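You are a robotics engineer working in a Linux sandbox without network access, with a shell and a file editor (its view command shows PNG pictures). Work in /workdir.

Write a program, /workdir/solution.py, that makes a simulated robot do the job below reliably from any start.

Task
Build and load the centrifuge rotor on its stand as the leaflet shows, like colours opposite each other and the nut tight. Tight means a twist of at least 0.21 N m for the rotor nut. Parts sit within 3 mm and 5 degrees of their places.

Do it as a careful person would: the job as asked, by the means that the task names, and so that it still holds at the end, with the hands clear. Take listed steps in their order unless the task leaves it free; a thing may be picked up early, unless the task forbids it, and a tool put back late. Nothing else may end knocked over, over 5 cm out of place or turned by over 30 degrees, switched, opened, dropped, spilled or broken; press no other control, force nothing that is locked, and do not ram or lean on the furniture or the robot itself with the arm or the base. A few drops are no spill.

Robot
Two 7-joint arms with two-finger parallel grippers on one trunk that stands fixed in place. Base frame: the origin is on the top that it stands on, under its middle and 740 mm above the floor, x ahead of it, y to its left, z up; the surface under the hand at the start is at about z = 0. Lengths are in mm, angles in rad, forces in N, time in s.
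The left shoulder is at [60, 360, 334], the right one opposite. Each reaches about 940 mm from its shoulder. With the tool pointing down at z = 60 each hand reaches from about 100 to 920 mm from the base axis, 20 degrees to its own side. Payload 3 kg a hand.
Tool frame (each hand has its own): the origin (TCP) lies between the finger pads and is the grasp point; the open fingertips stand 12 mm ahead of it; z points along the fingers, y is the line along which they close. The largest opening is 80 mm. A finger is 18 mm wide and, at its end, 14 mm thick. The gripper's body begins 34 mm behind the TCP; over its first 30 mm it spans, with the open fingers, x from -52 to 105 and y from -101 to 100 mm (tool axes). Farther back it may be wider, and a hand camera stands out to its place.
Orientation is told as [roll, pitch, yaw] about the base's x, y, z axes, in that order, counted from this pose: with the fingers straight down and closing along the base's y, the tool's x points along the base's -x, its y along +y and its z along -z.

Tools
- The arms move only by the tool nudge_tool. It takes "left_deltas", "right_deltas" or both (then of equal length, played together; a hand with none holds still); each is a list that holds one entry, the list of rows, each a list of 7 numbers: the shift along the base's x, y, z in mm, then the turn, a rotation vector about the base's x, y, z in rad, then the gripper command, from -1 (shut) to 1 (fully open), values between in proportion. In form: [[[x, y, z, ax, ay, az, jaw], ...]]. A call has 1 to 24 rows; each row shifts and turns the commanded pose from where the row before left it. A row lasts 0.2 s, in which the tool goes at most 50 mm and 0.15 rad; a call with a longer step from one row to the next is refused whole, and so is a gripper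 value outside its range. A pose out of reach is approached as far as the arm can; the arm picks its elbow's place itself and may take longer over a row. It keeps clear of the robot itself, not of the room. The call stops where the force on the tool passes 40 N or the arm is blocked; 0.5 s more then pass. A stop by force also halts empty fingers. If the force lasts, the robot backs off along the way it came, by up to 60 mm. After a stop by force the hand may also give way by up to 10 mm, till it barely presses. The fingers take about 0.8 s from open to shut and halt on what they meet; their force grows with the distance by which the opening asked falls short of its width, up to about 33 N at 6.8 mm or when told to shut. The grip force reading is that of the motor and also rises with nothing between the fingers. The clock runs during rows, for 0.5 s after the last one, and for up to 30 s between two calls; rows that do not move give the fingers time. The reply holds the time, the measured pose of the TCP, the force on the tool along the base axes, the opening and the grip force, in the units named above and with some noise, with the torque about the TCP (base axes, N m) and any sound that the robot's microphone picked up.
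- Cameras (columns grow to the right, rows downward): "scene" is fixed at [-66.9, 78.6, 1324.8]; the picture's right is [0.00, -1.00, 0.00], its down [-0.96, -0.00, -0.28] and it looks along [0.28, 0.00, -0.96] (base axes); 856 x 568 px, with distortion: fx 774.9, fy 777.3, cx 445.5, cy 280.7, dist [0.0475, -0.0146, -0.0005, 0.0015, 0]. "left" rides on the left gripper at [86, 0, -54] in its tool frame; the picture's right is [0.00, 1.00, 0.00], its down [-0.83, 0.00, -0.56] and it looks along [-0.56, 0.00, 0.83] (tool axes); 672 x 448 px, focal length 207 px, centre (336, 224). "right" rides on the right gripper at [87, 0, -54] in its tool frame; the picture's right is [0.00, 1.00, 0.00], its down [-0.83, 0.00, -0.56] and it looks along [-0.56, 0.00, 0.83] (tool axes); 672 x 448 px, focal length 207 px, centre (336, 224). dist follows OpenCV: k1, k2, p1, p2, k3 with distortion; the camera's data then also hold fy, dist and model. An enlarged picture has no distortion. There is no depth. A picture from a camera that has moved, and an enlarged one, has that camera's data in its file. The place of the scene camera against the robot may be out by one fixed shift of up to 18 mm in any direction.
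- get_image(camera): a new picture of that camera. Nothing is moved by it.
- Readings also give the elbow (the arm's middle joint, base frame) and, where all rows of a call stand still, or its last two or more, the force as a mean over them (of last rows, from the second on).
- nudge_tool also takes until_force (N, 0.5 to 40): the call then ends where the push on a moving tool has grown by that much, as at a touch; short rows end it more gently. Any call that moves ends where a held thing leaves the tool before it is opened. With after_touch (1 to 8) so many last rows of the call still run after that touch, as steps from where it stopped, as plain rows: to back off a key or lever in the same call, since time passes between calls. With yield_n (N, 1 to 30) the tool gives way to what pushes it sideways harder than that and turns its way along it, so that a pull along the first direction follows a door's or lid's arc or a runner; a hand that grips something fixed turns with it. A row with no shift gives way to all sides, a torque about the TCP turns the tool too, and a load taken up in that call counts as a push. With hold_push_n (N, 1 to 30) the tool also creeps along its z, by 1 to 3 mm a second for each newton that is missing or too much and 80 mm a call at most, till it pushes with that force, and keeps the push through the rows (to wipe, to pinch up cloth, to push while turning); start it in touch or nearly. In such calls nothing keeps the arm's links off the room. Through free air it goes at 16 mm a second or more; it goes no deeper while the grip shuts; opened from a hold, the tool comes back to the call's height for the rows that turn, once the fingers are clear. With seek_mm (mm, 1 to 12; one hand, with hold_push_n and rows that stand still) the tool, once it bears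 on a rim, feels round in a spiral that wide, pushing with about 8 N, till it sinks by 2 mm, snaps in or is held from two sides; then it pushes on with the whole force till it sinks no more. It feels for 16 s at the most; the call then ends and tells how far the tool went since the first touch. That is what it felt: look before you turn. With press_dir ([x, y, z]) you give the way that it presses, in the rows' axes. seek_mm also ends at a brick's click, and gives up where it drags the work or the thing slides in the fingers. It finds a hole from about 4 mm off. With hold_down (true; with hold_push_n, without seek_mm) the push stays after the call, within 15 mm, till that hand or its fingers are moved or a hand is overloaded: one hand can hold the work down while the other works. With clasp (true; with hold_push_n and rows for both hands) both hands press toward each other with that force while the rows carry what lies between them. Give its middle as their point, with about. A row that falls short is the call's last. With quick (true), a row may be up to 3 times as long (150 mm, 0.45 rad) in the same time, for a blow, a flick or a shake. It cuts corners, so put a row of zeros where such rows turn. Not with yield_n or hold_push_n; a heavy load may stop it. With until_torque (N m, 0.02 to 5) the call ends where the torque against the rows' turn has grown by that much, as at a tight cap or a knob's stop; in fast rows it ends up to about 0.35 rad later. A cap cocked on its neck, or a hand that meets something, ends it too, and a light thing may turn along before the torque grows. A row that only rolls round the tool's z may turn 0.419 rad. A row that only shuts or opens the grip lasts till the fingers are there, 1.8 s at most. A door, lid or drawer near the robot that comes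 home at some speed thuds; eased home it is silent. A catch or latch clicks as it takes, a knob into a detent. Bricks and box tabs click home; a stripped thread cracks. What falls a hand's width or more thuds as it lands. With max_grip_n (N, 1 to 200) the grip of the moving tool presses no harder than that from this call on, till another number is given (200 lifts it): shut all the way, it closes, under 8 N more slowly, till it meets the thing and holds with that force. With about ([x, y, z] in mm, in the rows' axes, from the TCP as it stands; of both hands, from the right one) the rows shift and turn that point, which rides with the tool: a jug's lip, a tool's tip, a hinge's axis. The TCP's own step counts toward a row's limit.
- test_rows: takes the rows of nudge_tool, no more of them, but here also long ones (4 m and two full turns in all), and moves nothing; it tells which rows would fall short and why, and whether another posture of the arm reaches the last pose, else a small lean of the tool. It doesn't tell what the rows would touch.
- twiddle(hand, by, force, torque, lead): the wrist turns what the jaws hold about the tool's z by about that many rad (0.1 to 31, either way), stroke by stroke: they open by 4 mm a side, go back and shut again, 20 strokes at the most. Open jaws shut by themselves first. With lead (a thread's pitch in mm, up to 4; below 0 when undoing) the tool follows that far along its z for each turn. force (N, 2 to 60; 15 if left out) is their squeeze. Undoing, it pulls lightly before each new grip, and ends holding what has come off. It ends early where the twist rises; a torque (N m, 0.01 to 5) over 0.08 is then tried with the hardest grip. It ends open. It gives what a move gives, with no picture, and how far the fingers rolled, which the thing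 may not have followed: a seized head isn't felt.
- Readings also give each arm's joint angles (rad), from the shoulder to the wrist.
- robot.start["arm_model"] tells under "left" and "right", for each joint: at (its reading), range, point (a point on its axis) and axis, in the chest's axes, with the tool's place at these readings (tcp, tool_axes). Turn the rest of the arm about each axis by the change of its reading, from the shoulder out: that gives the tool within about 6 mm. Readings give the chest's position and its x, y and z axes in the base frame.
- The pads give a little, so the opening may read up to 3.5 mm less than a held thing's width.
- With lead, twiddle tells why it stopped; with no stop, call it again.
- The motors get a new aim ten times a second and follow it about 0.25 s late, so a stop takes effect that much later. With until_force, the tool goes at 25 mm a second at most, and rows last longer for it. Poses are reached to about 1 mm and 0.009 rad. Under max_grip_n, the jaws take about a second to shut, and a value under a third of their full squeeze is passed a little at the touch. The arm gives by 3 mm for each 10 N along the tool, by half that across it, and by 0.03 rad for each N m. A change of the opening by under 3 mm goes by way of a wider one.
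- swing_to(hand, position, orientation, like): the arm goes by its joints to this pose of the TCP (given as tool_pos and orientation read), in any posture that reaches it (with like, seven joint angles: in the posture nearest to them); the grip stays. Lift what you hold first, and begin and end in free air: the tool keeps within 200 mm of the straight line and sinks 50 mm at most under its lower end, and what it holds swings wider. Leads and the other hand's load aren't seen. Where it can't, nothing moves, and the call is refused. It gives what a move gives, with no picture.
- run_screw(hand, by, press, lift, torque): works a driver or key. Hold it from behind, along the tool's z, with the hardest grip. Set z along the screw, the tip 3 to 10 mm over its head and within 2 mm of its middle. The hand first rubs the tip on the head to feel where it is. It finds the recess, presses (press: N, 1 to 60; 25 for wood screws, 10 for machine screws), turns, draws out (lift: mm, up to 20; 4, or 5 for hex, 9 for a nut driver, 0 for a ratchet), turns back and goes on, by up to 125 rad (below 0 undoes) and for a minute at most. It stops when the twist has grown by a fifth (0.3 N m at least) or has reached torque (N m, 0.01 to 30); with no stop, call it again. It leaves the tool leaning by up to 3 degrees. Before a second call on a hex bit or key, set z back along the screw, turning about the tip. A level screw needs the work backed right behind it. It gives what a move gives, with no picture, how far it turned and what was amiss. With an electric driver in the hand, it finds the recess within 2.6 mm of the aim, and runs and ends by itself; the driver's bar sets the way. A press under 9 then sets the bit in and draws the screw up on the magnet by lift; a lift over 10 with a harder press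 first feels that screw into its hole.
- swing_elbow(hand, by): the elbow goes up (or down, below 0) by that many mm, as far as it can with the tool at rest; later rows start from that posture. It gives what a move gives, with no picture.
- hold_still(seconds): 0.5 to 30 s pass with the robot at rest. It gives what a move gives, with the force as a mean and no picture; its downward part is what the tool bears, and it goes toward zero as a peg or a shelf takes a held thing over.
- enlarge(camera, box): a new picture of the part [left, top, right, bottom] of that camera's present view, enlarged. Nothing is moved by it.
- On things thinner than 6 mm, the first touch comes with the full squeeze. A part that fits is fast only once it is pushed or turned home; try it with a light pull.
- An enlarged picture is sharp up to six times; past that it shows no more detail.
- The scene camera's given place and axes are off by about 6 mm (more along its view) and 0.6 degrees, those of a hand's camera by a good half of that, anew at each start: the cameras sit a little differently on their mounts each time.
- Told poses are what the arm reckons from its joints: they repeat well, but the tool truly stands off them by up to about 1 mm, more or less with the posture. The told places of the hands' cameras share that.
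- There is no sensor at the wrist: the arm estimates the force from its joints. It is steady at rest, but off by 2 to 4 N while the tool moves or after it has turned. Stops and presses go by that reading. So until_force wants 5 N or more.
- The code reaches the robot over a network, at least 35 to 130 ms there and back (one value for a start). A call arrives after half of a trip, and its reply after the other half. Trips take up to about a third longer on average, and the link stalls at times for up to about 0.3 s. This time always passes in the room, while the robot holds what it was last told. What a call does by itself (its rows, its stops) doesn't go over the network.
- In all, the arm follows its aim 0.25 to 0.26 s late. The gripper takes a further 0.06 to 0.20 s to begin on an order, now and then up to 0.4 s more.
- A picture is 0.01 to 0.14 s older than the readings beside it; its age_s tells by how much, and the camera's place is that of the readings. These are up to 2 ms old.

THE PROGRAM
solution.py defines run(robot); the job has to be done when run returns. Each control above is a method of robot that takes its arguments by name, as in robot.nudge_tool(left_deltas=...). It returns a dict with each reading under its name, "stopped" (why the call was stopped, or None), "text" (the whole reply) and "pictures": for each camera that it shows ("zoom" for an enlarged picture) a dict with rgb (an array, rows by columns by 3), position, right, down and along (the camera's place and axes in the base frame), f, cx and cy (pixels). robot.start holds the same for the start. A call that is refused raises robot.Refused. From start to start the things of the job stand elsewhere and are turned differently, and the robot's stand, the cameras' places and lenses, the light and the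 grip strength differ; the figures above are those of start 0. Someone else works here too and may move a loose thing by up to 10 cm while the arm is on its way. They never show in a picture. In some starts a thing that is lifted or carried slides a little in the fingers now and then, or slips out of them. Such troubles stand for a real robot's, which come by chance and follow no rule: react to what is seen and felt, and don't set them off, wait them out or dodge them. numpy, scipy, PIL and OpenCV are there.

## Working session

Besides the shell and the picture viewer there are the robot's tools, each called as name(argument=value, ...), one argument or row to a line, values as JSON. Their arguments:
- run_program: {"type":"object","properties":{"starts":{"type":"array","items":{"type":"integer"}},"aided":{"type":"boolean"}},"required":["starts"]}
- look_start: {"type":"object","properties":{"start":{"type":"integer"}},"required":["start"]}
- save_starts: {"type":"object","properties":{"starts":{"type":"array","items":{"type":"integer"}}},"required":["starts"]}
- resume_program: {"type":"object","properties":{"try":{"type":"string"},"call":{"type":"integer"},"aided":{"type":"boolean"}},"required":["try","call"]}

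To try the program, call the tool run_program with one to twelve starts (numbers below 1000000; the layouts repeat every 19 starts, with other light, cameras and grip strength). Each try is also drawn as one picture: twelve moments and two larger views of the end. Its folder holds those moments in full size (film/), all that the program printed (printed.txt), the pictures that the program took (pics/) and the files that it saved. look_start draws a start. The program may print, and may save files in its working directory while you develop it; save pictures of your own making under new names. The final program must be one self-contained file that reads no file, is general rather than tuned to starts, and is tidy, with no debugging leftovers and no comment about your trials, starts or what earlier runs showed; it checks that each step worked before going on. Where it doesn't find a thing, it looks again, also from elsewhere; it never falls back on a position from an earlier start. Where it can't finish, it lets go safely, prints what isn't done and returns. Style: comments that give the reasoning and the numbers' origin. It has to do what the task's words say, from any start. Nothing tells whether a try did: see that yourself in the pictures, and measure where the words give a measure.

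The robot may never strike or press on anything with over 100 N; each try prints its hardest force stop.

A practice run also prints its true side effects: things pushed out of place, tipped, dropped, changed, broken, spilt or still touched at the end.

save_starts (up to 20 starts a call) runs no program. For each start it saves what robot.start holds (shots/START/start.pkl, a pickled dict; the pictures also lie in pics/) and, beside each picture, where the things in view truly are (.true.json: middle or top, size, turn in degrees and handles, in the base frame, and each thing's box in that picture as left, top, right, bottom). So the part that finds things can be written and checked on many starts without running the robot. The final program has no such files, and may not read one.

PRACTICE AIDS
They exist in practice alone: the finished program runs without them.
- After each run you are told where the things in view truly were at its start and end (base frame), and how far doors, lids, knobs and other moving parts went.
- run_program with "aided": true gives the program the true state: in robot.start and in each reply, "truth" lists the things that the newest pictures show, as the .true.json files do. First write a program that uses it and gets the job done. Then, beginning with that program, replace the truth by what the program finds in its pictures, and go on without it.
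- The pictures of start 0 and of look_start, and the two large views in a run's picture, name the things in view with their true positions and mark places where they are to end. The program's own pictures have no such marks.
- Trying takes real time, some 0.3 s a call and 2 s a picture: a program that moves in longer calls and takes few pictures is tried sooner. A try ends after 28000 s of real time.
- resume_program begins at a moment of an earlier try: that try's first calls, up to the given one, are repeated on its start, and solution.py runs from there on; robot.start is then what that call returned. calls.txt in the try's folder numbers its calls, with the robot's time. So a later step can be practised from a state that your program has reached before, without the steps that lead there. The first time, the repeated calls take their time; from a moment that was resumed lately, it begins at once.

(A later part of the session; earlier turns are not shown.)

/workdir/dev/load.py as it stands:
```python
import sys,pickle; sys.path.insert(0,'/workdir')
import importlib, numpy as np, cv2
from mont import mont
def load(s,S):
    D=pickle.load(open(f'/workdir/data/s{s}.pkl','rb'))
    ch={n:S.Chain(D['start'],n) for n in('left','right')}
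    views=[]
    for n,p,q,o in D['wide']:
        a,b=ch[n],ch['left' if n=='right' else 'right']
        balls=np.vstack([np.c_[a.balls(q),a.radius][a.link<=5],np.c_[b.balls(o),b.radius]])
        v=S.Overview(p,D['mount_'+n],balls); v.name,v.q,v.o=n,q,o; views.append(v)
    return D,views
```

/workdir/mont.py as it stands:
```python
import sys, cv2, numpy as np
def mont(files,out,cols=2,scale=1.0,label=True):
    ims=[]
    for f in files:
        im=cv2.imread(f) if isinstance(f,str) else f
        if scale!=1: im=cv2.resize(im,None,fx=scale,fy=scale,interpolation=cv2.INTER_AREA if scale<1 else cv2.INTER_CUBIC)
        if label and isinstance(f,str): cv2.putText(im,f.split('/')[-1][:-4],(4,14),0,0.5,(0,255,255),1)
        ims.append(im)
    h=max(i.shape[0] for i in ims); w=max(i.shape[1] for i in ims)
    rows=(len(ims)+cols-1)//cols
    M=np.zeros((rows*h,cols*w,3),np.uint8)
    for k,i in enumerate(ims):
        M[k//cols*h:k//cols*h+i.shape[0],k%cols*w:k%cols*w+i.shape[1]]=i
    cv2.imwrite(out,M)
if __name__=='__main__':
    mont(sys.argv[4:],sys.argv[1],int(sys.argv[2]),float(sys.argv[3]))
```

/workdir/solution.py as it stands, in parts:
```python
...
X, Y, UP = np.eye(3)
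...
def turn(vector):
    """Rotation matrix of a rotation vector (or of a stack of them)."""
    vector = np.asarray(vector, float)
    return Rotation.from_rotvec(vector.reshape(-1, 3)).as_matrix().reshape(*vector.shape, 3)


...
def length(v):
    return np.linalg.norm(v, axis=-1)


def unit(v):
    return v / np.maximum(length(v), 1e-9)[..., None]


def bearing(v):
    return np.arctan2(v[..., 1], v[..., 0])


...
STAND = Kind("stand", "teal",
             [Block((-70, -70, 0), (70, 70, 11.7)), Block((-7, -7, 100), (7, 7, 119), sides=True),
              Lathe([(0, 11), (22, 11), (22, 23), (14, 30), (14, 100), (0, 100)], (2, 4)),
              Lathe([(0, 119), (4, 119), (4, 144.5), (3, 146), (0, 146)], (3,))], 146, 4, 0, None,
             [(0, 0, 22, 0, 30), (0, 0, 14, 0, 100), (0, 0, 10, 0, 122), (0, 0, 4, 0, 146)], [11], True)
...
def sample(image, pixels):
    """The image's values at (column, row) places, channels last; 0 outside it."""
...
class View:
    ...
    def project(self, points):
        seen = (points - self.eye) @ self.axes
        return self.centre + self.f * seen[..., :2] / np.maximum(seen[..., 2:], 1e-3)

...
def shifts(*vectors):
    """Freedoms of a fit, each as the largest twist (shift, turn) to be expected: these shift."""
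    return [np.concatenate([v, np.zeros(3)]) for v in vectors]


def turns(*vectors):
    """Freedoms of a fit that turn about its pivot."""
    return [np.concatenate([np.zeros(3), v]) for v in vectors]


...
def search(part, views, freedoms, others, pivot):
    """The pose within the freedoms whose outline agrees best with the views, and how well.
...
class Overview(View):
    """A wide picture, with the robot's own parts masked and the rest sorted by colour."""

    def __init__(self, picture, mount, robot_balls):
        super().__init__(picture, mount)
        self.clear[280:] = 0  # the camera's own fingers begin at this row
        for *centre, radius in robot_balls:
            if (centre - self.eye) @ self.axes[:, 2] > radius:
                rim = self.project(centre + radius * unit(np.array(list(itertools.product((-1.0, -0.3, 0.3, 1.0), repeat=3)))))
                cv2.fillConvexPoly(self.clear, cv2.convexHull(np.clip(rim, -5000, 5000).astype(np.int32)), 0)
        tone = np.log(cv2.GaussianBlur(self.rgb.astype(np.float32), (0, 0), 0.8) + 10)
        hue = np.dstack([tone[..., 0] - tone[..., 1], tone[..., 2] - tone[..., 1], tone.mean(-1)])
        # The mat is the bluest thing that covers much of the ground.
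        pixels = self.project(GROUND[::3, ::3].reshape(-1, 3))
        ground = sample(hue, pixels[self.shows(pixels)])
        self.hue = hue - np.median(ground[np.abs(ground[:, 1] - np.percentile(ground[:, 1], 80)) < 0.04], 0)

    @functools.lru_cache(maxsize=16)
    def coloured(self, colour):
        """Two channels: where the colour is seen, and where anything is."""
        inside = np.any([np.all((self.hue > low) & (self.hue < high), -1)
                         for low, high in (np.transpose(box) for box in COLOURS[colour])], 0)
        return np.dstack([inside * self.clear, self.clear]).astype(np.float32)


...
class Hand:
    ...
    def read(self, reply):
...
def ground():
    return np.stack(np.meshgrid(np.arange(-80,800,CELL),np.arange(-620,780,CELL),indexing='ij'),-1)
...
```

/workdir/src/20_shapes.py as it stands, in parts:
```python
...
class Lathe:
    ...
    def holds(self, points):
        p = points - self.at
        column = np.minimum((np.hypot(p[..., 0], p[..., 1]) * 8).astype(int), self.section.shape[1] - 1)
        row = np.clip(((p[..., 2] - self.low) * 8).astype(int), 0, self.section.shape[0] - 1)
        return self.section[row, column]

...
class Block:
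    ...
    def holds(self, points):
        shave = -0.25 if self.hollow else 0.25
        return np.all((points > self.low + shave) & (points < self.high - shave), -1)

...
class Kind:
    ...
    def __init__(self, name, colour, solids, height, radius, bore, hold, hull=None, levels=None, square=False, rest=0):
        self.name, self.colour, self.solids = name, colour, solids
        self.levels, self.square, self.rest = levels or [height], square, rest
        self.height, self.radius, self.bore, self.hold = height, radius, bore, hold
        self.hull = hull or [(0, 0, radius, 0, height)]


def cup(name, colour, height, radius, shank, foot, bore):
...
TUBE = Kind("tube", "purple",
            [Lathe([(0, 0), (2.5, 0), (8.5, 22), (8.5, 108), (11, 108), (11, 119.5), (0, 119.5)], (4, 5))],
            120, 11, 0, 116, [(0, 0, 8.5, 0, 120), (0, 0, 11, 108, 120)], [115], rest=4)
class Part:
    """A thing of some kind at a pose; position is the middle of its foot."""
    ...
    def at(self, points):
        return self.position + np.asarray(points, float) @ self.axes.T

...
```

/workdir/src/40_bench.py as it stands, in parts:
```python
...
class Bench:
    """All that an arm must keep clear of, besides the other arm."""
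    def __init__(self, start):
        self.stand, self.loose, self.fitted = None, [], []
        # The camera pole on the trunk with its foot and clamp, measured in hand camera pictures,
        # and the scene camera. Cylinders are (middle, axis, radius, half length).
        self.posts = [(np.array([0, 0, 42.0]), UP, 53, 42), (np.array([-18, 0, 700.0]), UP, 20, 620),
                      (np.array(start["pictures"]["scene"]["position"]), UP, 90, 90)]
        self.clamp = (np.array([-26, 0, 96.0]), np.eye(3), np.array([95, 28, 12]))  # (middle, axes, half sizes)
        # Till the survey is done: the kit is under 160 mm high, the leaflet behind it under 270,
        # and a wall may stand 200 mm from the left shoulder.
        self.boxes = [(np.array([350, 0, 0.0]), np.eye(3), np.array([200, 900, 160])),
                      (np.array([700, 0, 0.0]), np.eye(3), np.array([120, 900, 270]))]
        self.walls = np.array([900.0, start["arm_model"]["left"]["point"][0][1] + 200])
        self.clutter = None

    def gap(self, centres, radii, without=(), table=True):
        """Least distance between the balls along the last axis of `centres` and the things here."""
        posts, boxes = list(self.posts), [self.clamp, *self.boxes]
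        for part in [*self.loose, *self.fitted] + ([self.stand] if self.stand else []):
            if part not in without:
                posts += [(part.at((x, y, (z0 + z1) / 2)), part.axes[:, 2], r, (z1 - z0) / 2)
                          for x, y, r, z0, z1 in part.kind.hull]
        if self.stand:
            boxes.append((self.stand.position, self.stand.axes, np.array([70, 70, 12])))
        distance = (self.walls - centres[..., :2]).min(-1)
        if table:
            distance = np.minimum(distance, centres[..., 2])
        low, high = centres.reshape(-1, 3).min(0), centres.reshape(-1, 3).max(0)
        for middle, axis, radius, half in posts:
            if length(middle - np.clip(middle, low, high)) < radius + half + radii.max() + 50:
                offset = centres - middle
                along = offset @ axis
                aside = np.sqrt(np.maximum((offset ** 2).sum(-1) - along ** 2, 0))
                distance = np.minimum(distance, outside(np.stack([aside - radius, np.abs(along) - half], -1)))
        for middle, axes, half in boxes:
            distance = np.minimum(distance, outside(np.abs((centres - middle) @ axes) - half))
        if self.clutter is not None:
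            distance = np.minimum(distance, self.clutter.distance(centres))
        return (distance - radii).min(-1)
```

View /workdir/v/a.png

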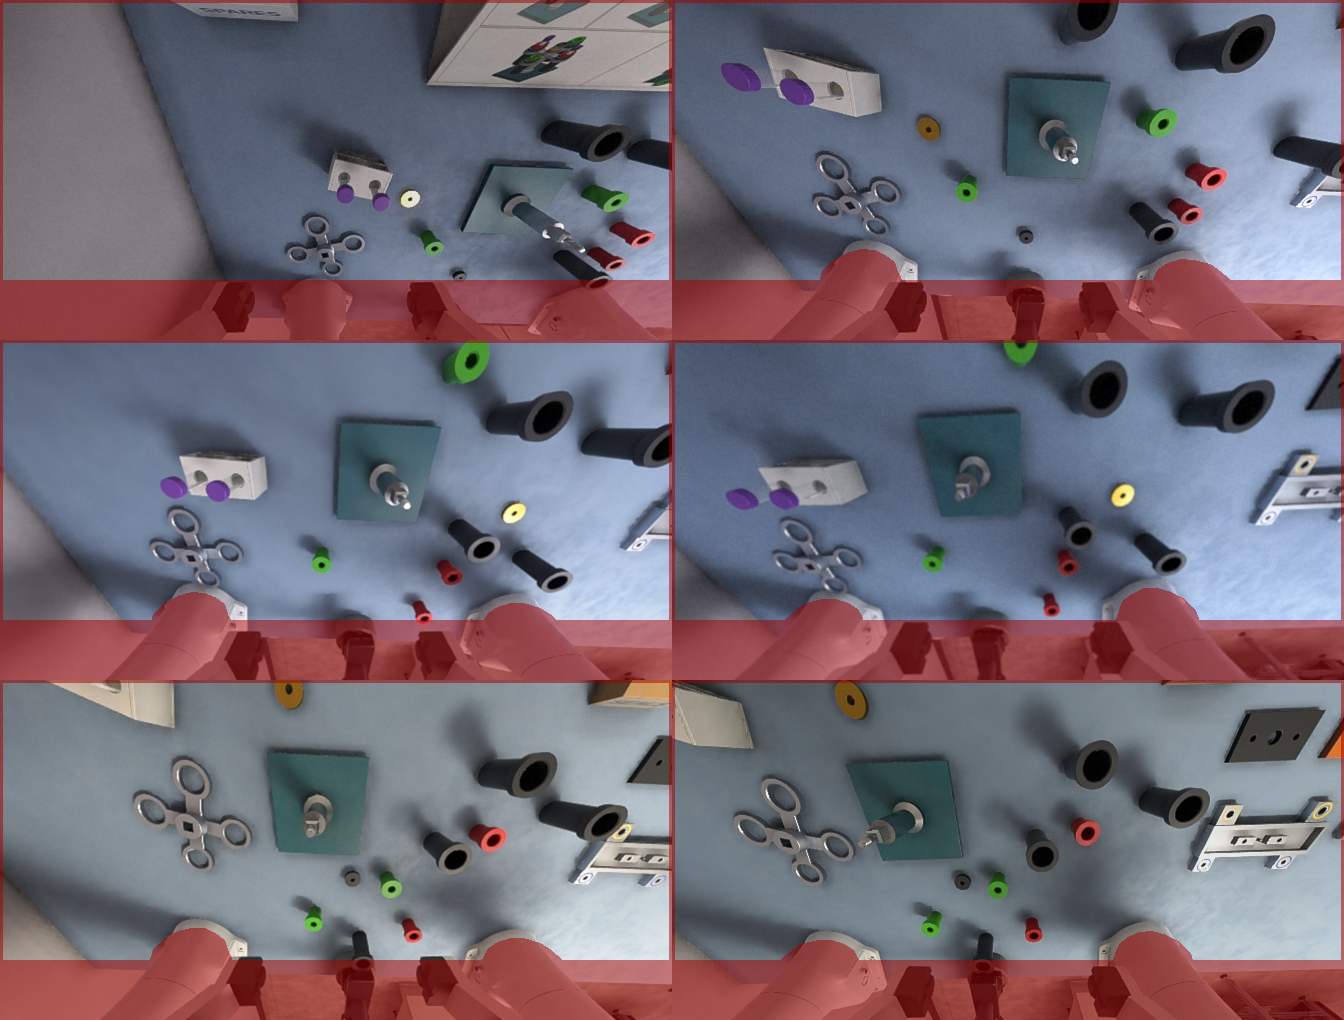

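```bash
cd /workdir; cat > src/45_survey.py <<'E'

# ------------------------------------------------------------------------------------------------
# Survey: finding things in wide pictures of the hand cameras
# ------------------------------------------------------------------------------------------------

CELL = 3.0  # about what a pixel of a wide picture covers at the far side of the bench


def grid(low, high):
    """Points on the bench top, CELL apart."""
    return np.stack(np.meshgrid(*(np.arange(a, b, CELL) for a, b in zip(low, high)), [0.0], indexing="ij"), -1)[:, :, 0]


def patch(reach):
    """A square grid with a point at its very middle."""
    reach = CELL * np.ceil(reach / CELL)
    return grid((-reach, -reach), (reach + 1, reach + 1))


GROUND = grid((-80, -780), (800, 780))  # all that the two hands can reach

# Colours as ranges of log(red / green), log(blue / green) and log brightness, each less that of
# the blue-grey mat, which takes out a camera's cast and exposure. Neutral grey is (0.13, -0.12).
COLOURS = {
    "mat": [((-0.1, 0.08), (-0.08, 0.1), (-1.0, 1.0))],
    "grey": [((0.06, 0.25), (-0.25, 0.0), (-0.6, 2.0))],
    "black": [((0.065, 0.25), (-0.25, 0.1), (-3.0, -0.3)), ((-0.1, 0.25), (-0.25, 0.15), (-3.0, -0.85))],
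    "teal": [((-0.6, -0.1), (-0.2, 0.1), (-2.0, 1.0))],
    "gold": [((0.1, 0.65), (-2.0, -0.35), (-2.0, 1.5))],
    "red": [((0.45, 3.0), (-0.3, 0.2), (-3.0, 1.0))],
    "green": [((-2.0, -0.12), (-3.0, -0.45), (-3.0, 1.0))],
    "purple": [((0.3, 1.0), (0.3, 1.0), (-2.0, 1.0))],
}


class Overview(View):
    """A wide picture, with the robot's own parts masked and the rest sorted by colour."""

    def __init__(self, picture, mount, robot_balls):
        super().__init__(picture, mount)
        self.clear[280:] = 0  # the camera's own fingers begin at this row
        sphere = unit(np.array(list(itertools.product((-1, -0.3, 0.3, 1), repeat=3))))
        for ball in robot_balls:
            if (ball[:3] - self.eye) @ self.axes[:, 2] > ball[3]:
                rim = np.clip(self.project(ball[:3] + ball[3] * sphere), -5000, 5000)
                cv2.fillConvexPoly(self.clear, cv2.convexHull(rim.astype(np.int32)), 0)
        tone = np.log(cv2.GaussianBlur(self.rgb.astype(np.float32), (0, 0), 0.8) + 10)
        hue = np.dstack([tone[..., 0] - tone[..., 1], tone[..., 2] - tone[..., 1], tone.mean(-1)])
        # The mat is the bluest thing that covers much of the picture.
        seen = hue[self.clear > 0][::7]
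        self.hue = hue - np.median(seen[np.abs(seen[:, 1] - np.percentile(seen[:, 1], 88)) < 0.04], 0)

    def coloured(self, colour):
        """Two channels: where the colour is seen, and where anything is."""
        inside = np.any([np.all((self.hue > low) & (self.hue < high), -1)
                         for low, high in map(np.transpose, COLOURS[colour])], 0)
        return np.dstack([inside * self.clear, self.clear]).astype(np.float32)


def votes(views, colour, points):
    """For a grid of points: how many views show the colour there, and how many see them at all."""
    return np.moveaxis(sum(sample(view.coloured(colour), view.project(points)) for view in views), -1, 0)


def contrast(shown, seen, inside, border):
    """At each cell: the colour's share inside a template, less its share in the template's border."""
    kernels = [(mask / mask.sum()).astype(np.float32) for mask in (inside, border)]
    shares = [cv2.filter2D(shown, -1, k) / (cv2.filter2D(seen, -1, k) + 0.2) for k in kernels]
    return shares[0] - shares[1]


def peaks(scores, ground, least, apart, most):
    """The best places in a stack of maps, `apart` from each other, as (score, map's number, point)."""
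    best, found = scores.max(0), []
    while len(found) < most and best.max() > least:
        cell = np.unravel_index(best.argmax(), best.shape)
        found.append((best[cell], scores[:, cell[0], cell[1]].argmax(), ground[cell]))
        best[length(ground - ground[cell]) < apart] = -1
    return found


def spot(kind, views, ground=GROUND):
    """Upright parts of a kind, as (merit, Part), the best first. A true one's merit is about 1.

    Colour proposes: at each height the part's section should have it, and a border round that not.
    The likeness of the outline, drawn into every view, is the other half of the merit.
    """
    yaws = np.arange(0, np.pi / 2, 0.13) if kind.square else [0.0]
    scores = np.zeros((len(yaws), *ground.shape[:2]))
    for z in kind.levels:
        shown, seen = votes(views, kind.colour, ground + (kind.rest + z) * UP)
        for score, yaw in zip(scores, yaws):
            section = Part(kind, np.zeros(3), turn(yaw * UP)).holds(patch(kind.reach + 12) + (z - 2) * UP)
            section = section if kind.square else ndimage.binary_fill_holes(section)
            border = ndimage.binary_dilation(section, iterations=3) & ~ndimage.binary_dilation(section)
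            score += contrast(shown, seen, section, border) / len(kind.levels)
    found, freedoms = [], shifts(9 * X, 9 * Y) + (turns(0.1 * UP) if kind.square else [])
    for score, number, point in peaks(scores, ground, 0.15, 30, 16):
        part = Part(kind, point + kind.rest * UP, turn(yaws[number] * UP))
        part, like = search(part, views, freedoms, (), part.top)
        found.append((score + like, part))
    return sorted(found, key=lambda pair: -pair[0])


def leaflets(views):
    """Boxes for the leaflets: sheets 420 by 297 mm that lean back by 27 degrees, found by their foot."""
    shown, seen = votes(views, "grey", GROUND)
    yaws, scores = np.linspace(-0.15, 0.15, 13), []
    for yaw in yaws:
        depth, aside, _ = np.moveaxis(patch(240) @ turn(yaw * UP), -1, 0)
        sheet = (depth > 0) & (depth < 15) & (np.abs(aside) < 210)
        scores.append(contrast(shown, seen, sheet, (np.abs(depth) < 15) & (np.abs(aside) < 235) & ~sheet))
    boxes = []
    for _, number, foot in peaks(np.array(scores), GROUND, 0.6, 400, 3):
        axes = turn(yaws[number] * UP) @ turn(np.radians(27) * Y)
        boxes.append((foot + axes @ [70, 0, 150], axes, np.array([70, 215, 150])))
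    return boxes


def walls(views):
    """The x of the wall behind and the y of the one on the left: where the mat ends."""
    shown, seen = votes(views, "mat", GROUND)
    mat = ndimage.binary_opening(shown > 0.6 * seen + 0.3, iterations=3)
    return GROUND[mat][:, :2].max(0)


def clutter(views, bench):
    """Distances from the things that the bench doesn't list (cartons, another kit), on a 3D grid.

    From the ground up, a place is taken as filled till the mat shows through it. The tallest
    carton has 75 mm. Scraps under 2 cm are shadows, or corners that no view sees into.
    """
    heights = np.arange(0, 200, 15.0)
    filled = np.zeros((*GROUND.shape[:2], len(heights)), bool)
    taken = (GROUND[..., 0] > 150) & (bench.gap(GROUND[..., None, :] + 10 * UP, np.zeros(1), table=False) > 20)
    for level, z in enumerate(heights[heights < 80]):
        shown, seen = votes(views, "mat", GROUND + z * UP)
        filled[..., level] = taken = ndimage.binary_opening(taken & (shown < 0.25 * seen), iterations=3)
    distance = ndimage.distance_transform_edt(~filled, sampling=(CELL, CELL, 15)) - 8  # levels are 15 apart
    return lambda points: ndimage.map_coordinates(
        distance, np.moveaxis((points - GROUND[0, 0]) / (CELL, CELL, 15), -1, 0), order=1, mode="nearest")


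def survey(views, bench, wanted):
    """Fill the bench in from wide pictures. wanted tells how many parts of each kind are loose, big kinds first."""
    bench.loose, bench.boxes, bench.clutter, bench.walls = [], leaflets(views), None, walls(views)
    for kind, count in wanted.items():
        for merit, part in spot(kind, views) if count else ():
            if merit > 0.55 and len(bench.of(kind)) < count and bench.has_room(part):
                bench.loose.append(part); part.merit = merit
    bench.place_rack()
    bench.clutter = clutter(views, bench)

E
python3 - <<'E'
p='/workdir/src/20_shapes.py'; s=open(p).read()
s=s.replace('''        self.hull = hull or [(0, 0, radius, 0, height)]
''','''        self.hull = hull or [(0, 0, radius, 0, height)]
        self.reach = max(np.hypot(x, y) + r for x, y, r, _, _ in self.hull + [(0, 0, 100 * (name == "stand"), 0, 0)])
''')
open(p,'w').write(s)
p='/workdir/src/40_bench.py'; s=open(p).read()
s=s.replace('''        self.clutter = None

''','''        self.rack, self.clutter = [], None

    def of(self, kind):
        return [part for part in self.loose if part.kind is kind]

    def has_room(self, part):
        """Whether a part can be there at all: its axis must not run through something else."""
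        axis = part.at(np.outer([0.2, 0.6, 1], part.kind.height * UP))
        return self.gap(axis, np.zeros(3), table=False) > 0.7 * part.kind.radius or part.kind is TUBE

    def place_rack(self):
        """The tubes' stand, 88 by 48 by 65 mm, is where two tubes are 48 mm apart."""
        feet = [tube.position * (1, 1, 0) for tube in self.of(TUBE)]
        if len(feet) == 2 and abs(length(feet[0] - feet[1]) - 48) < 12:
            self.rack = [(np.mean(feet, 0), turn(bearing(feet[0] - feet[1]) * UP), np.array([45, 25, 66]))]

''')
s=s.replace("[self.clamp, *self.boxes]","[self.clamp, *self.boxes, *self.rack]").replace("self.clutter.distance(centres)","self.clutter(centres)")
open(p,'w').write(s)
E
cat > dev/t_spot.py <<'E'
import sys,time; sys.path.insert(0,'/workdir/dev')
from load import *
import solution as S
N={S.YOKE:'rotor yoke',S.BUCKET:'rotor bucket',S.TUBE:'purple-capped tube',S.RED:'tube adapter',S.GREEN:'tube adapter',S.WASHER:'clamp washer',S.NUT:'rotor nut'}
ims=[]
for s in map(int,sys.argv[1:]):
    D,views=load(s,S); t0=time.time(); line=[]
    b=S.Bench(D['start']); st=S.spot(S.STAND,views[:3]); b.stand=S.Part(S.STAND,*D['stand_left'])
    line.append('stand %.2f/%.0f X%.2f'%(st[0][0],S.length(st[0][1].position-b.stand.position),st[1][0] if len(st)>1 else 0))
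    S.survey(views,b,dict(zip(N,(1,4,2,2,2,1,1))))
    for k,n in N.items():
        T=np.array([t['centre'][:2] for t in D['truth'].values() if t['name']==n])
        f=b.of(k); line.append('%s %d %.2f/%.0f'%(k.name[:3],len(f),min([p.merit for p in f]+[9]),max([S.length(T-p.position[:2]).min() for p in f]+[0])))
    L=[t for t in D['truth'].values() if t['name']=='leaflet']
    feet=[(m-a@[70,0,150])[:2] for m,a,h in b.boxes]
    print(s,'|'.join(line),len(feet),min(feet,key=lambda f:abs(f[1]))-np.array(L[0]['centre'][:2]),b.walls-[0,b.stand.position[1].round()],'%.0fs'%(time.time()-t0))
    im=np.zeros((*S.GROUND.shape[:2],3),np.uint8)
    for z,c in ((5,(120,60,0)),(35,(0,160,0)),(70,(0,160,255)),(150,(255,255,255))): im[b.gap(S.GROUND[...,None,:]+z*S.UP,np.zeros(1),table=False)<0]=c
    ims.append(im[::-1,::-1].copy())
mont(ims[:9],'/workdir/v/a.png',3,.9)
E
cat src/*.py > solution.py; python3 dev/t_spot.py $(seq 19 37)
```

```text
19 stand 0.41/12 X0.40|yok 1 0.86/1|buc 4 0.98/2|tub 2 0.91/2|red 2 0.98/1|gre 2 1.02/2|was 1 0.76/2|nut 1 1.35/1 3 [-97. -52.] [742. 602.] 16s
20 stand 0.57/17 X0.47|yok 1 1.00/1|buc 4 0.96/1|tub 2 0.91/2|red 1 0.96/0|gre 2 0.98/1|was 1 1.15/0|nut 1 1.28/1 3 [-100.  -57.] [691. 601.] 16s
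21 stand 0.43/10 X0.43|yok 1 0.91/2|buc 4 0.81/2|tub 2 0.71/2|red 2 0.89/1|gre 2 0.99/1|was 1 1.21/3|nut 1 1.25/2 3 [-99. -54.] [739. 601.] 17s
22 stand 0.47/17 X0.41|yok 1 0.91/1|buc 4 0.88/2|tub 2 0.87/1|red 2 0.88/2|gre 2 0.95/2|was 1 1.25/1|nut 1 1.18/2 3 [-98.  53.] [739. 603.] 17s
23 stand 0.47/15 X0.46|yok 1 0.95/0|buc 4 0.90/1|tub 2 0.86/1|red 2 0.81/1|gre 2 0.92/1|was 1 1.25/1|nut 1 1.33/1 3 [-98.  50.] [742. 603.] 16s
24 stand 0.52/16 X0.43|yok 0 9.00/0|buc 4 0.93/2|tub 2 0.87/1|red 2 0.96/1|gre 2 0.94/1|was 1 1.19/1|nut 1 0.94/834 3 [-95. -58.] [739. 600.] 18s
25 stand 0.41/13 X0.39|yok 1 0.89/2|buc 4 0.94/2|tub 2 0.89/1|red 2 0.93/1|gre 2 0.94/1|was 1 1.25/2|nut 1 1.27/1 3 [-98.  52.] [745. 601.] 19s
26 stand 0.47/17 X0.40|yok 1 0.91/1|buc 4 0.82/3|tub 2 0.85/1|red 2 0.75/2|gre 2 0.99/1|was 1 1.25/1|nut 1 1.13/2 3 [-100.  -52.] [736. 600.] 18s
27 stand 0.47/18 X0.44|yok 1 0.82/0|buc 4 0.86/1|tub 2 0.81/1|red 2 0.84/1|gre 2 0.94/1|was 1 1.24/1|nut 1 1.29/1 3 [-99. -53.] [739. 603.] 18s
28 stand 0.46/10 X0.45|yok 1 0.90/1|buc 3 0.96/1|tub 2 0.89/1|red 2 0.97/1|gre 2 0.93/1|was 1 1.26/1|nut 1 1.00/0 3 [-98. -53.] [742. 602.] 17s
29 stand 0.45/12 X0.44|yok 1 0.92/2|buc 4 0.93/2|tub 2 0.88/2|red 2 0.96/1|gre 2 0.98/1|was 1 1.17/2|nut 1 1.21/2 3 [-97. -56.] [742. 601.] 17s
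30 stand 0.46/18 X0.42|yok 1 1.00/1|buc 4 0.91/1|tub 2 0.85/2|red 2 0.94/1|gre 2 0.99/1|was 1 1.13/2|nut 1 1.12/2 3 [-95. -60.] [742. 601.] 15s
31 stand 0.54/18 X0.38|yok 1 0.83/1|buc 4 0.76/2|tub 2 0.95/1|red 2 0.93/2|gre 2 0.97/1|was 1 1.21/1|nut 1 1.07/2 3 [-102.   50.] [736. 602.] 13s
32 stand 0.39/12 X0.37|yok 1 0.84/2|buc 4 0.86/1|tub 2 0.84/2|red 2 0.88/1|gre 2 0.91/2|was 1 1.17/2|nut 1 0.99/3 3 [-98. -57.] [742. 600.] 13s
33 stand 0.51/16 X0.42|yok 1 0.91/1|buc 4 0.80/1|tub 2 0.91/2|red 2 0.87/1|gre 2 0.67/1|was 1 1.24/1|nut 1 1.17/3 3 [-96.  55.] [739. 603.] 16s
34 stand 0.57/16 X0.47|yok 1 0.87/2|buc 4 0.86/2|tub 2 0.90/1|red 2 0.97/1|gre 2 0.90/2|was 1 1.10/2|nut 1 1.25/3 3 [-98.  58.] [694. 603.] 16s
35 stand 0.48/16 X0.44|yok 1 0.83/1|buc 4 0.89/2|tub 2 0.86/2|red 2 0.67/1|gre 1 0.90/1|was 1 1.13/1|nut 1 1.29/1 3 [-96. -60.] [694. 604.] 13s
36 stand 0.49/15 X0.44|yok 1 0.96/1|buc 4 0.73/1|tub 2 0.92/2|red 1 0.87/0|gre 2 0.95/2|was 1 1.20/1|nut 1 1.12/3 3 [-98. -56.] [736. 601.] 15s
37 stand 0.40/9 X0.37|yok 1 0.90/1|buc 4 0.94/1|tub 2 0.89/1|red 2 0.94/1|gre 2 0.95/1|was 1 1.19/3|nut 1 1.20/2 3 [-98.  51.] [739. 600.] 16s
```

View /workdir/v/a.png

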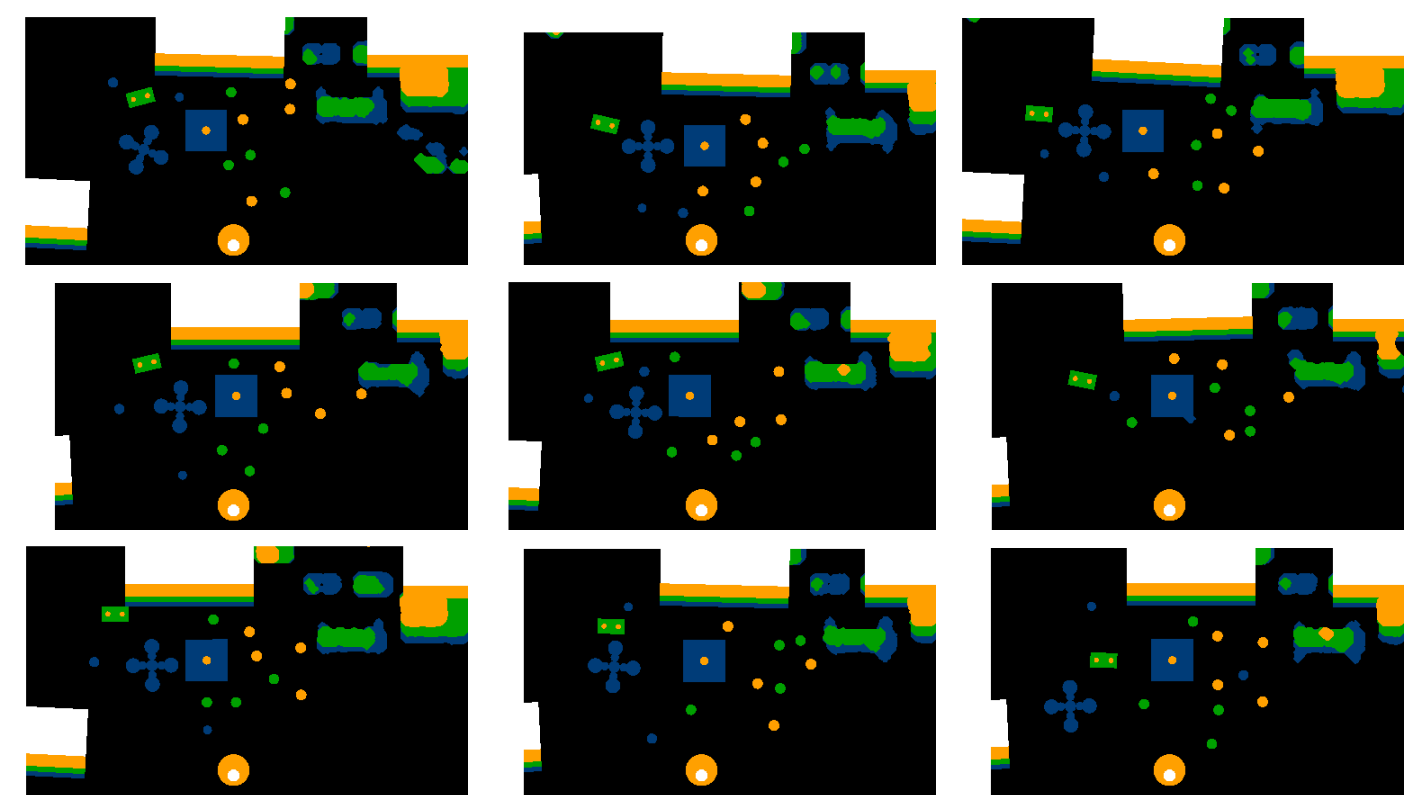

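```bash
cd /workdir; cat > dev/t_dbg.py <<'E'
import sys,time; sys.path.insert(0,'/workdir/dev')
from load import *
import solution as S
D,views=load(19,S)
print([(t['name'],t['centre'],t['size']) for t in D['truth'].values() if t['name'] not in('rotor bucket','tube adapter')])
ims=[]
for col,z in(('mat',0),('grey',0),('mat',45)):
    a,b=S.votes(views,col,S.GROUND+z*S.UP); ims.append(np.dstack([255*a/(b+.01),255*a/(b+.01),b*30]).astype(np.uint8)[::-1,::-1].copy())
D,views=load(24,S)
a,b=S.votes(views,'grey',S.GROUND+10*S.UP); ims.append(np.dstack([255*a/(b+.01),255*a/(b+.01),b*30]).astype(np.uint8)[::-1,::-1].copy())
mont(ims,'/workdir/v/a.png',2,1.3)
for k in (S.YOKE,S.NUT): print([(round(m,2),p.position[:2].round()) for m,p in S.spot(k,views)])
E
python3 dev/t_dbg.py
```

```text
[('rotor yoke', [301.0, 298.0, 14.0], [176.0, 176.0, 28.0]), ('clamp washer', [525.0, 400.0, 4.0], [34.0, 34.0, 8.0]), ('purple-capped tube', [482.0, 286.0, 64.0], [22.0, 22.0, 120.0]), ('purple-capped tube', [468.0, 332.0, 64.0], [22.0, 22.0, 120.0]), ('rotor nut', [476.0, 180.0, 8.0], [30.0, 30.0, 16.0]), ('tube stand', [475.0, 309.0, 33.0], [88.0, 48.0, 65.0]), ('leaflet', [638.0, 100.0, 133.0], [420.0, 193.0, 265.0]), ('rotor stand', [365.0, 90.0, 73.0], [140.0, 140.0, 146.0]), ('carton of seals', [530.0, -295.0, 20.0], [90.0, 60.0, 40.0]), ('gripper cover', [445.0, -415.0, 4.0], [92.0, 52.0, 8.0]), ('carton of wipes', [645.0, -290.0, 38.0], [115.0, 110.0, 75.0])]
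[(np.float64(0.42), array([ 317., -506.])), (np.float64(0.4), array([  45., -278.])), (np.float64(0.39), array([  73., -283.])), (np.float64(0.39), array([ 314., -587.])), (np.float64(0.38), array([ 62., 273.])), (np.float64(0.37), array([ 76., 296.])), (np.float64(0.37), array([33.,  4.])), (np.float64(0.37), array([  88., -297.])), (np.float64(0.35), array([116., 353.])), (np.float64(0.33), array([ 653., -602.])), (np.float64(0.33), array([ 310., -608.])), (np.float64(0.33), array([ 691., -603.])), (np.float64(0.31), array([404., 265.])), (np.float64(0.31), array([ 563., -632.])), (np.float64(0.31), array([ 128., -359.])), (np.float64(0.29), array([417., 315.]))]
[(np.float64(0.94), array([ 386., -790.])), (np.float64(0.92), array([164.,  13.])), (np.float64(0.7), array([731., 545.])), (np.float64(0.64), array([ 237., -198.])), (np.float64(0.63), array([ 357., -780.])), (np.float64(0.62), array([ 467., -172.])), (np.float64(0.61), array([ 36., -20.])), (np.float64(0.57), array([ 361., -388.])), (np.float64(0.54), array([55., 17.])), (np.float64(0.53), array([ 269., -231.])), (np.float64(0.49), array([ 575., -342.])), (np.float64(0.45), array([736.,  68.])), (np.float64(0.45), array([ 572., -601.])), (np.float64(0.4), array([127., 566.])), (np.float64(0.39), array([ 742., -524.])), (np.float64(0.36), array([761., 590.]))]
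```

View /workdir/v/a.png

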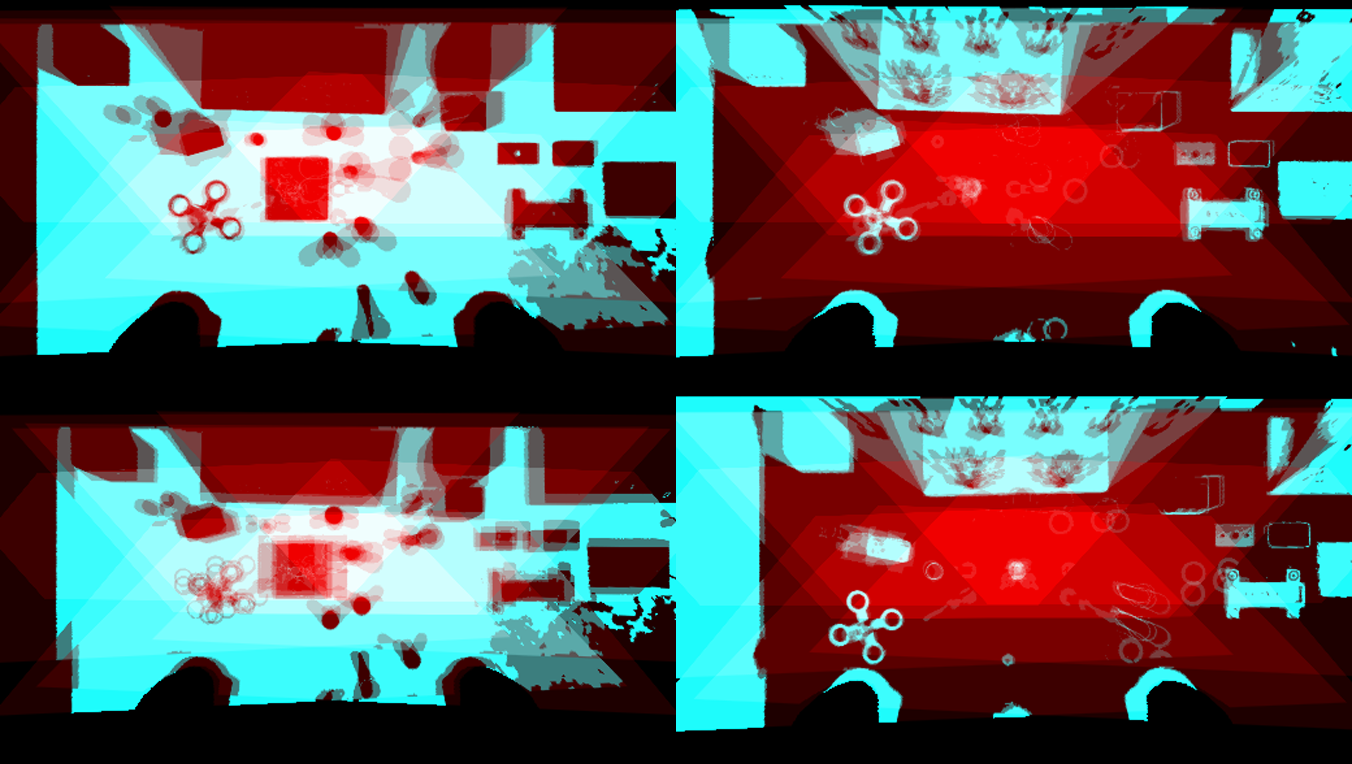

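```bash
cd /workdir; cat > dev/t_dbg.py <<'E'
import sys,time; sys.path.insert(0,'/workdir/dev')
from load import *
import solution as S
from solution import *
D,views=load(19,S)
shown,seen=votes(views,'grey',GROUND)
depth,aside,_=np.moveaxis(patch(240)@turn(-.035*UP),-1,0)
sheet=(depth>0)&(depth<15)&(abs(aside)<210)
sc=contrast(shown,seen,sheet,(abs(depth)<15)&(abs(aside)<235)&~sheet)
i=slice(200,215); j=slice(265,322,4); print(GROUND[0,j,1]); print(sc[i,j].max(0).round(2)); print(GROUND[207,j,0],(shown/seen)[209,215:370:4].round(1))
print([(m-a@[70,0,150]).round() for m,a,h in leaflets(views)])
b=Bench(D['start']); b.stand=Part(STAND,*D['stand_left']); survey(views,b,{})
print(b.clutter(np.array([[530,-295,20],[645,-290,38],[445,-415,4],[330,-490,10],[440,-350,35.]])))
E
python3 dev/t_dbg.py; grep -n "def apply" -B3 -A3 solution.py | head -20; cat src/45_survey.py | sed -n 8,20p
```

```text
[ 15.  27.  39.  51.  63.  75.  87.  99. 111. 123. 135. 147. 159. 171.
 183.]
[0.73 0.74 0.78 0.8  0.79 0.79 0.79 0.79 0.77 0.74 0.75 0.78 0.81 0.78
 0.74]
[541. 541. 541. 541. 541. 541. 541. 541. 541. 541. 541. 541. 541. 541.
 541.] [0.2 0.3 0.7 1.  1.  1.  1.  1.  0.9 0.9 0.8 1.  1.  0.8 1.  1.  1.  1.
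 1.  1.  1.  1.  1.  1.  1.  1.  1.  1.  1.  1.  0.8 0.9 0.5 0.5 0.3 0.3
 0.2 0.1 0. ]
[array([ 541., -660.,    0.]), array([541.,  48.,   0.]), array([-26., 705.,   0.])]
[22.38311139 19.83577397 -8.         52.93763224 -8.        ]
36-    return Rotation.from_matrix(change.reshape(-1, 3, 3)).as_rotvec().reshape(change.shape[:-1])
37-
38-
39:def apply(matrix, vector):
40-    return (matrix @ vector[..., None])[..., 0]
41-
42-

def grid(low, high):
    """Points on the bench top, CELL apart."""
    return np.stack(np.meshgrid(*(np.arange(a, b, CELL) for a, b in zip(low, high)), [0.0], indexing="ij"), -1)[:, :, 0]


def patch(reach):
    """A square grid with a point at its very middle."""
    reach = CELL * np.ceil(reach / CELL)
    return grid((-reach, -reach), (reach + 1, reach + 1))


GROUND = grid((-80, -780), (800, 780))  # all that the two hands can reach/workdir/dev/t_dbg.py:10: RuntimeWarning: invalid value encountered in divide
  i=slice(200,215); j=slice(265,322,4); print(GROUND[0,j,1]); print(sc[i,j].max(0).round(2)); print(GROUND[207,j,0],(shown/seen)[209,215:370:4].round(1))
```

```bash
cd /workdir; cat > dev/t_dbg.py <<'E'
import sys,time; sys.path.insert(0,'/workdir/dev')
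from load import *
import solution as S
from solution import *
D,views=load(19,S)
b=Bench(D['start']); b.stand=Part(STAND,*D['stand_left']); survey(views,b,{})
P=np.array([[530,-295,0],[645,-290,0],[445,-415,0],[330,-490,0],[440,-350,0.]])
for z in (0,15,30,45): print(z,b.clutter(P+z*UP).round(), votes(views,'mat',(P+z*UP)[None])[:,0].round(1).tolist())
d=b.clutter.__closure__[0].cell_contents; print(d.shape,GROUND.shape,GROUND[0,0],GROUND[203,162])
mont([(255*(d[::-1,::-1,k,None]<0)).astype(np.uint8).repeat(3,2).copy() for k in (0,2)],'/workdir/v/a.png',2,1)
E
python3 dev/t_dbg.py
```

```text
0 [14. -8. -8. 52. -8.] [[1.0, 0.0, 4.699999809265137, 1.899999976158142, 6.0], [5.0, 4.0, 5.0, 5.0, 6.0]]
15 [19.  7. -8. 54. -8.] [[0.0, 0.0, 1.2999999523162842, 0.0, 5.300000190734863], [4.0, 4.0, 5.0, 3.0, 6.0]]
30 [29. 13. -8. 59. -8.] [[0.0, 0.0, 0.0, 0.0, 2.0], [4.0, 4.0, 5.0, 3.0, 6.0]]
45 [42. 26. -8. 67. -8.] [[0.0, 0.0, 2.799999952316284, 0.0, 2.0], [4.0, 4.0, 5.0, 3.0, 5.0]]
(294, 520, 14) (294, 520, 3) [ -80. -780.    0.] [ 529. -294.    0.]
```

View /workdir/v/a.png

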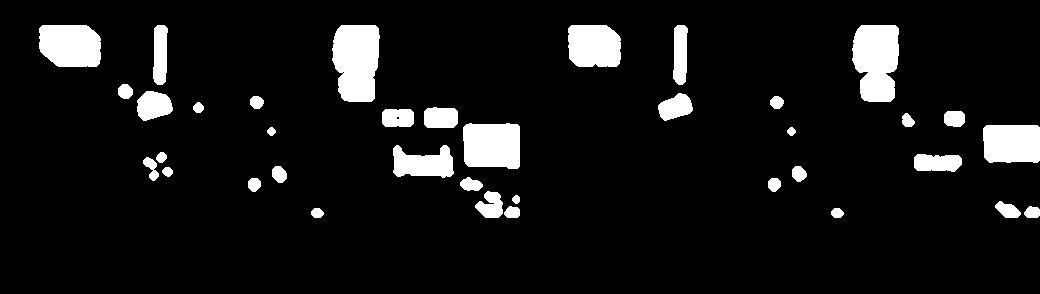

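```bash
cd /workdir; mv src/70_job.py dev/70_job_collect.py; python3 - <<'E'
p='/workdir/src/45_survey.py'; s=open(p).read()
s=s.replace('''    shown, seen = votes(views, "grey", GROUND)
    yaws, scores = np.linspace(-0.15, 0.15, 13), []''','''    shown, seen = votes(views, "grey", GROUND) * (GROUND[..., 1] < left_wall - 10)  # the wall is grey too
    yaws, scores = np.linspace(-0.2, 0.2, 17), []''').replace("def leaflets(views):","def leaflets(views, left_wall):")
s=s.replace('''    bench.loose, bench.boxes, bench.clutter, bench.walls = [], leaflets(views), None, walls(views)
''','''    bench.loose, bench.clutter, bench.walls = [], None, walls(views)
    bench.boxes = leaflets(views, bench.walls[1])
''')
s=s.replace("for _, number, foot in peaks(np.array(scores), GROUND, 0.6, 400, 3):","for _, number, foot in peaks(np.array(scores), GROUND, 0.6, 420, 2):")
open(p,'w').write(s)
E
cat src/*.py > solution.py; python3 dev/t_spot.py $(seq 19 37)
```

```text
19 stand 1.19/0 X0.51|yok 1 1.32/1|buc 4 1.17/2|tub 2 1.05/2|red 2 1.18/1|gre 2 1.09/2|was 1 0.90/1|nut 1 1.40/1 2 [-97.  -1.] [742. 602.] 11s
20 stand 1.10/1 X0.50|yok 1 1.46/1|buc 4 1.09/1|tub 2 1.15/2|red 1 1.07/0|gre 2 0.94/1|was 1 1.40/1|nut 1 1.34/1 2 [-97.   6.] [691. 601.] 10s
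21 stand 1.14/1 X0.46|yok 1 1.28/2|buc 4 1.00/2|tub 2 0.98/2|red 2 1.10/1|gre 2 1.13/1|was 1 1.42/3|nut 1 1.21/2 2 [-96.   6.] [739. 601.] 11s
22 stand 1.07/1 X0.48|yok 1 1.30/1|buc 4 1.01/1|tub 2 1.05/1|red 2 1.04/2|gre 2 0.99/2|was 1 1.51/1|nut 1 1.23/2 2 [-98.  -1.] [739. 603.] 10s
23 stand 1.17/1 X0.50|yok 1 1.39/1|buc 4 1.09/1|tub 2 1.04/1|red 2 0.95/1|gre 2 1.02/1|was 1 1.58/1|nut 1 1.37/1 2 [-98.  -4.] [742. 603.] 10s
24 stand 1.07/2 X0.46|yok 1 1.27/0|buc 4 1.12/2|tub 2 1.06/0|red 2 1.13/1|gre 2 1.09/1|was 1 1.46/1|nut 1 0.95/2 2 [-95.  -4.] [739. 600.] 10s
25 stand 1.09/1 X0.45|yok 1 1.36/2|buc 4 1.10/2|tub 2 1.06/2|red 2 1.11/1|gre 2 1.07/1|was 1 1.52/2|nut 1 1.23/2 2 [-98.  -2.] [745. 601.] 10s
26 stand 1.11/1 X0.48|yok 1 1.20/0|buc 4 1.08/3|tub 2 1.07/1|red 2 0.86/2|gre 2 1.09/1|was 1 1.53/1|nut 1 1.12/2 2 [-97.   5.] [736. 600.] 10s
27 stand 1.14/0 X0.47|yok 1 1.20/0|buc 4 0.97/1|tub 2 1.01/1|red 2 0.95/1|gre 2 1.01/1|was 1 1.46/1|nut 1 1.32/1 2 [-96.   4.] [739. 603.] 9s
28 stand 1.17/0 X0.48|yok 1 1.33/1|buc 4 0.84/1|tub 2 1.03/1|red 2 1.09/1|gre 2 1.00/1|was 1 1.53/1|nut 1 1.02/0 2 [-98.  -2.] [742. 602.] 9s
29 stand 1.12/1 X0.46|yok 1 1.37/2|buc 4 1.13/2|tub 2 1.07/2|red 2 1.17/1|gre 2 1.10/1|was 1 1.42/1|nut 1 1.26/1 2 [-97.  -5.] [742. 601.] 9s
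30 stand 1.16/1 X0.51|yok 1 1.44/1|buc 4 1.05/1|tub 2 1.07/2|red 2 1.11/0|gre 2 1.13/1|was 1 1.33/3|nut 1 1.17/3 2 [-95.  -9.] [742. 601.] 9s
31 stand 1.10/0 X0.54|yok 1 1.22/0|buc 4 0.94/2|tub 2 1.10/1|red 2 1.06/2|gre 2 1.06/1|was 1 1.42/1|nut 1 1.04/2 1 [-96. -10.] [736. 602.] 13s
32 stand 1.05/1 X0.43|yok 1 1.30/2|buc 4 1.10/1|tub 2 0.96/2|red 2 1.05/1|gre 2 1.05/2|was 1 1.34/2|nut 1 0.99/2 2 [-98.   3.] [742. 600.] 18s
33 stand 1.07/0 X0.46|yok 1 1.36/1|buc 4 0.96/1|tub 2 1.04/2|red 2 1.11/2|gre 2 0.70/1|was 1 1.45/1|nut 1 1.12/3 2 [-96.   4.] [739. 603.] 18s
34 stand 1.02/1 X0.49|yok 1 1.19/1|buc 4 1.05/1|tub 2 1.05/1|red 2 1.15/1|gre 2 1.00/2|was 1 1.29/3|nut 1 1.25/3 2 [-98.  -2.] [694. 603.] 16s
35 stand 1.07/1 X0.49|yok 1 1.15/1|buc 4 1.01/2|tub 2 1.01/2|red 2 0.79/1|gre 1 1.04/1|was 1 1.40/1|nut 1 1.30/1 2 [-99.  -3.] [694. 604.] 16s
36 stand 1.08/2 X0.46|yok 1 1.39/1|buc 4 0.91/2|tub 2 1.06/1|red 2 1.08/1|gre 2 1.09/2|was 1 1.34/1|nut 1 1.19/4 2 [-98.  -8.] [736. 601.] 15s
37 stand 1.10/0 X0.43|yok 1 1.30/1|buc 4 1.17/1|tub 2 1.00/1|red 2 1.09/1|gre 2 1.09/1|was 1 1.39/3|nut 1 1.22/2 2 [-98.  -3.] [739. 600.] 15s
```

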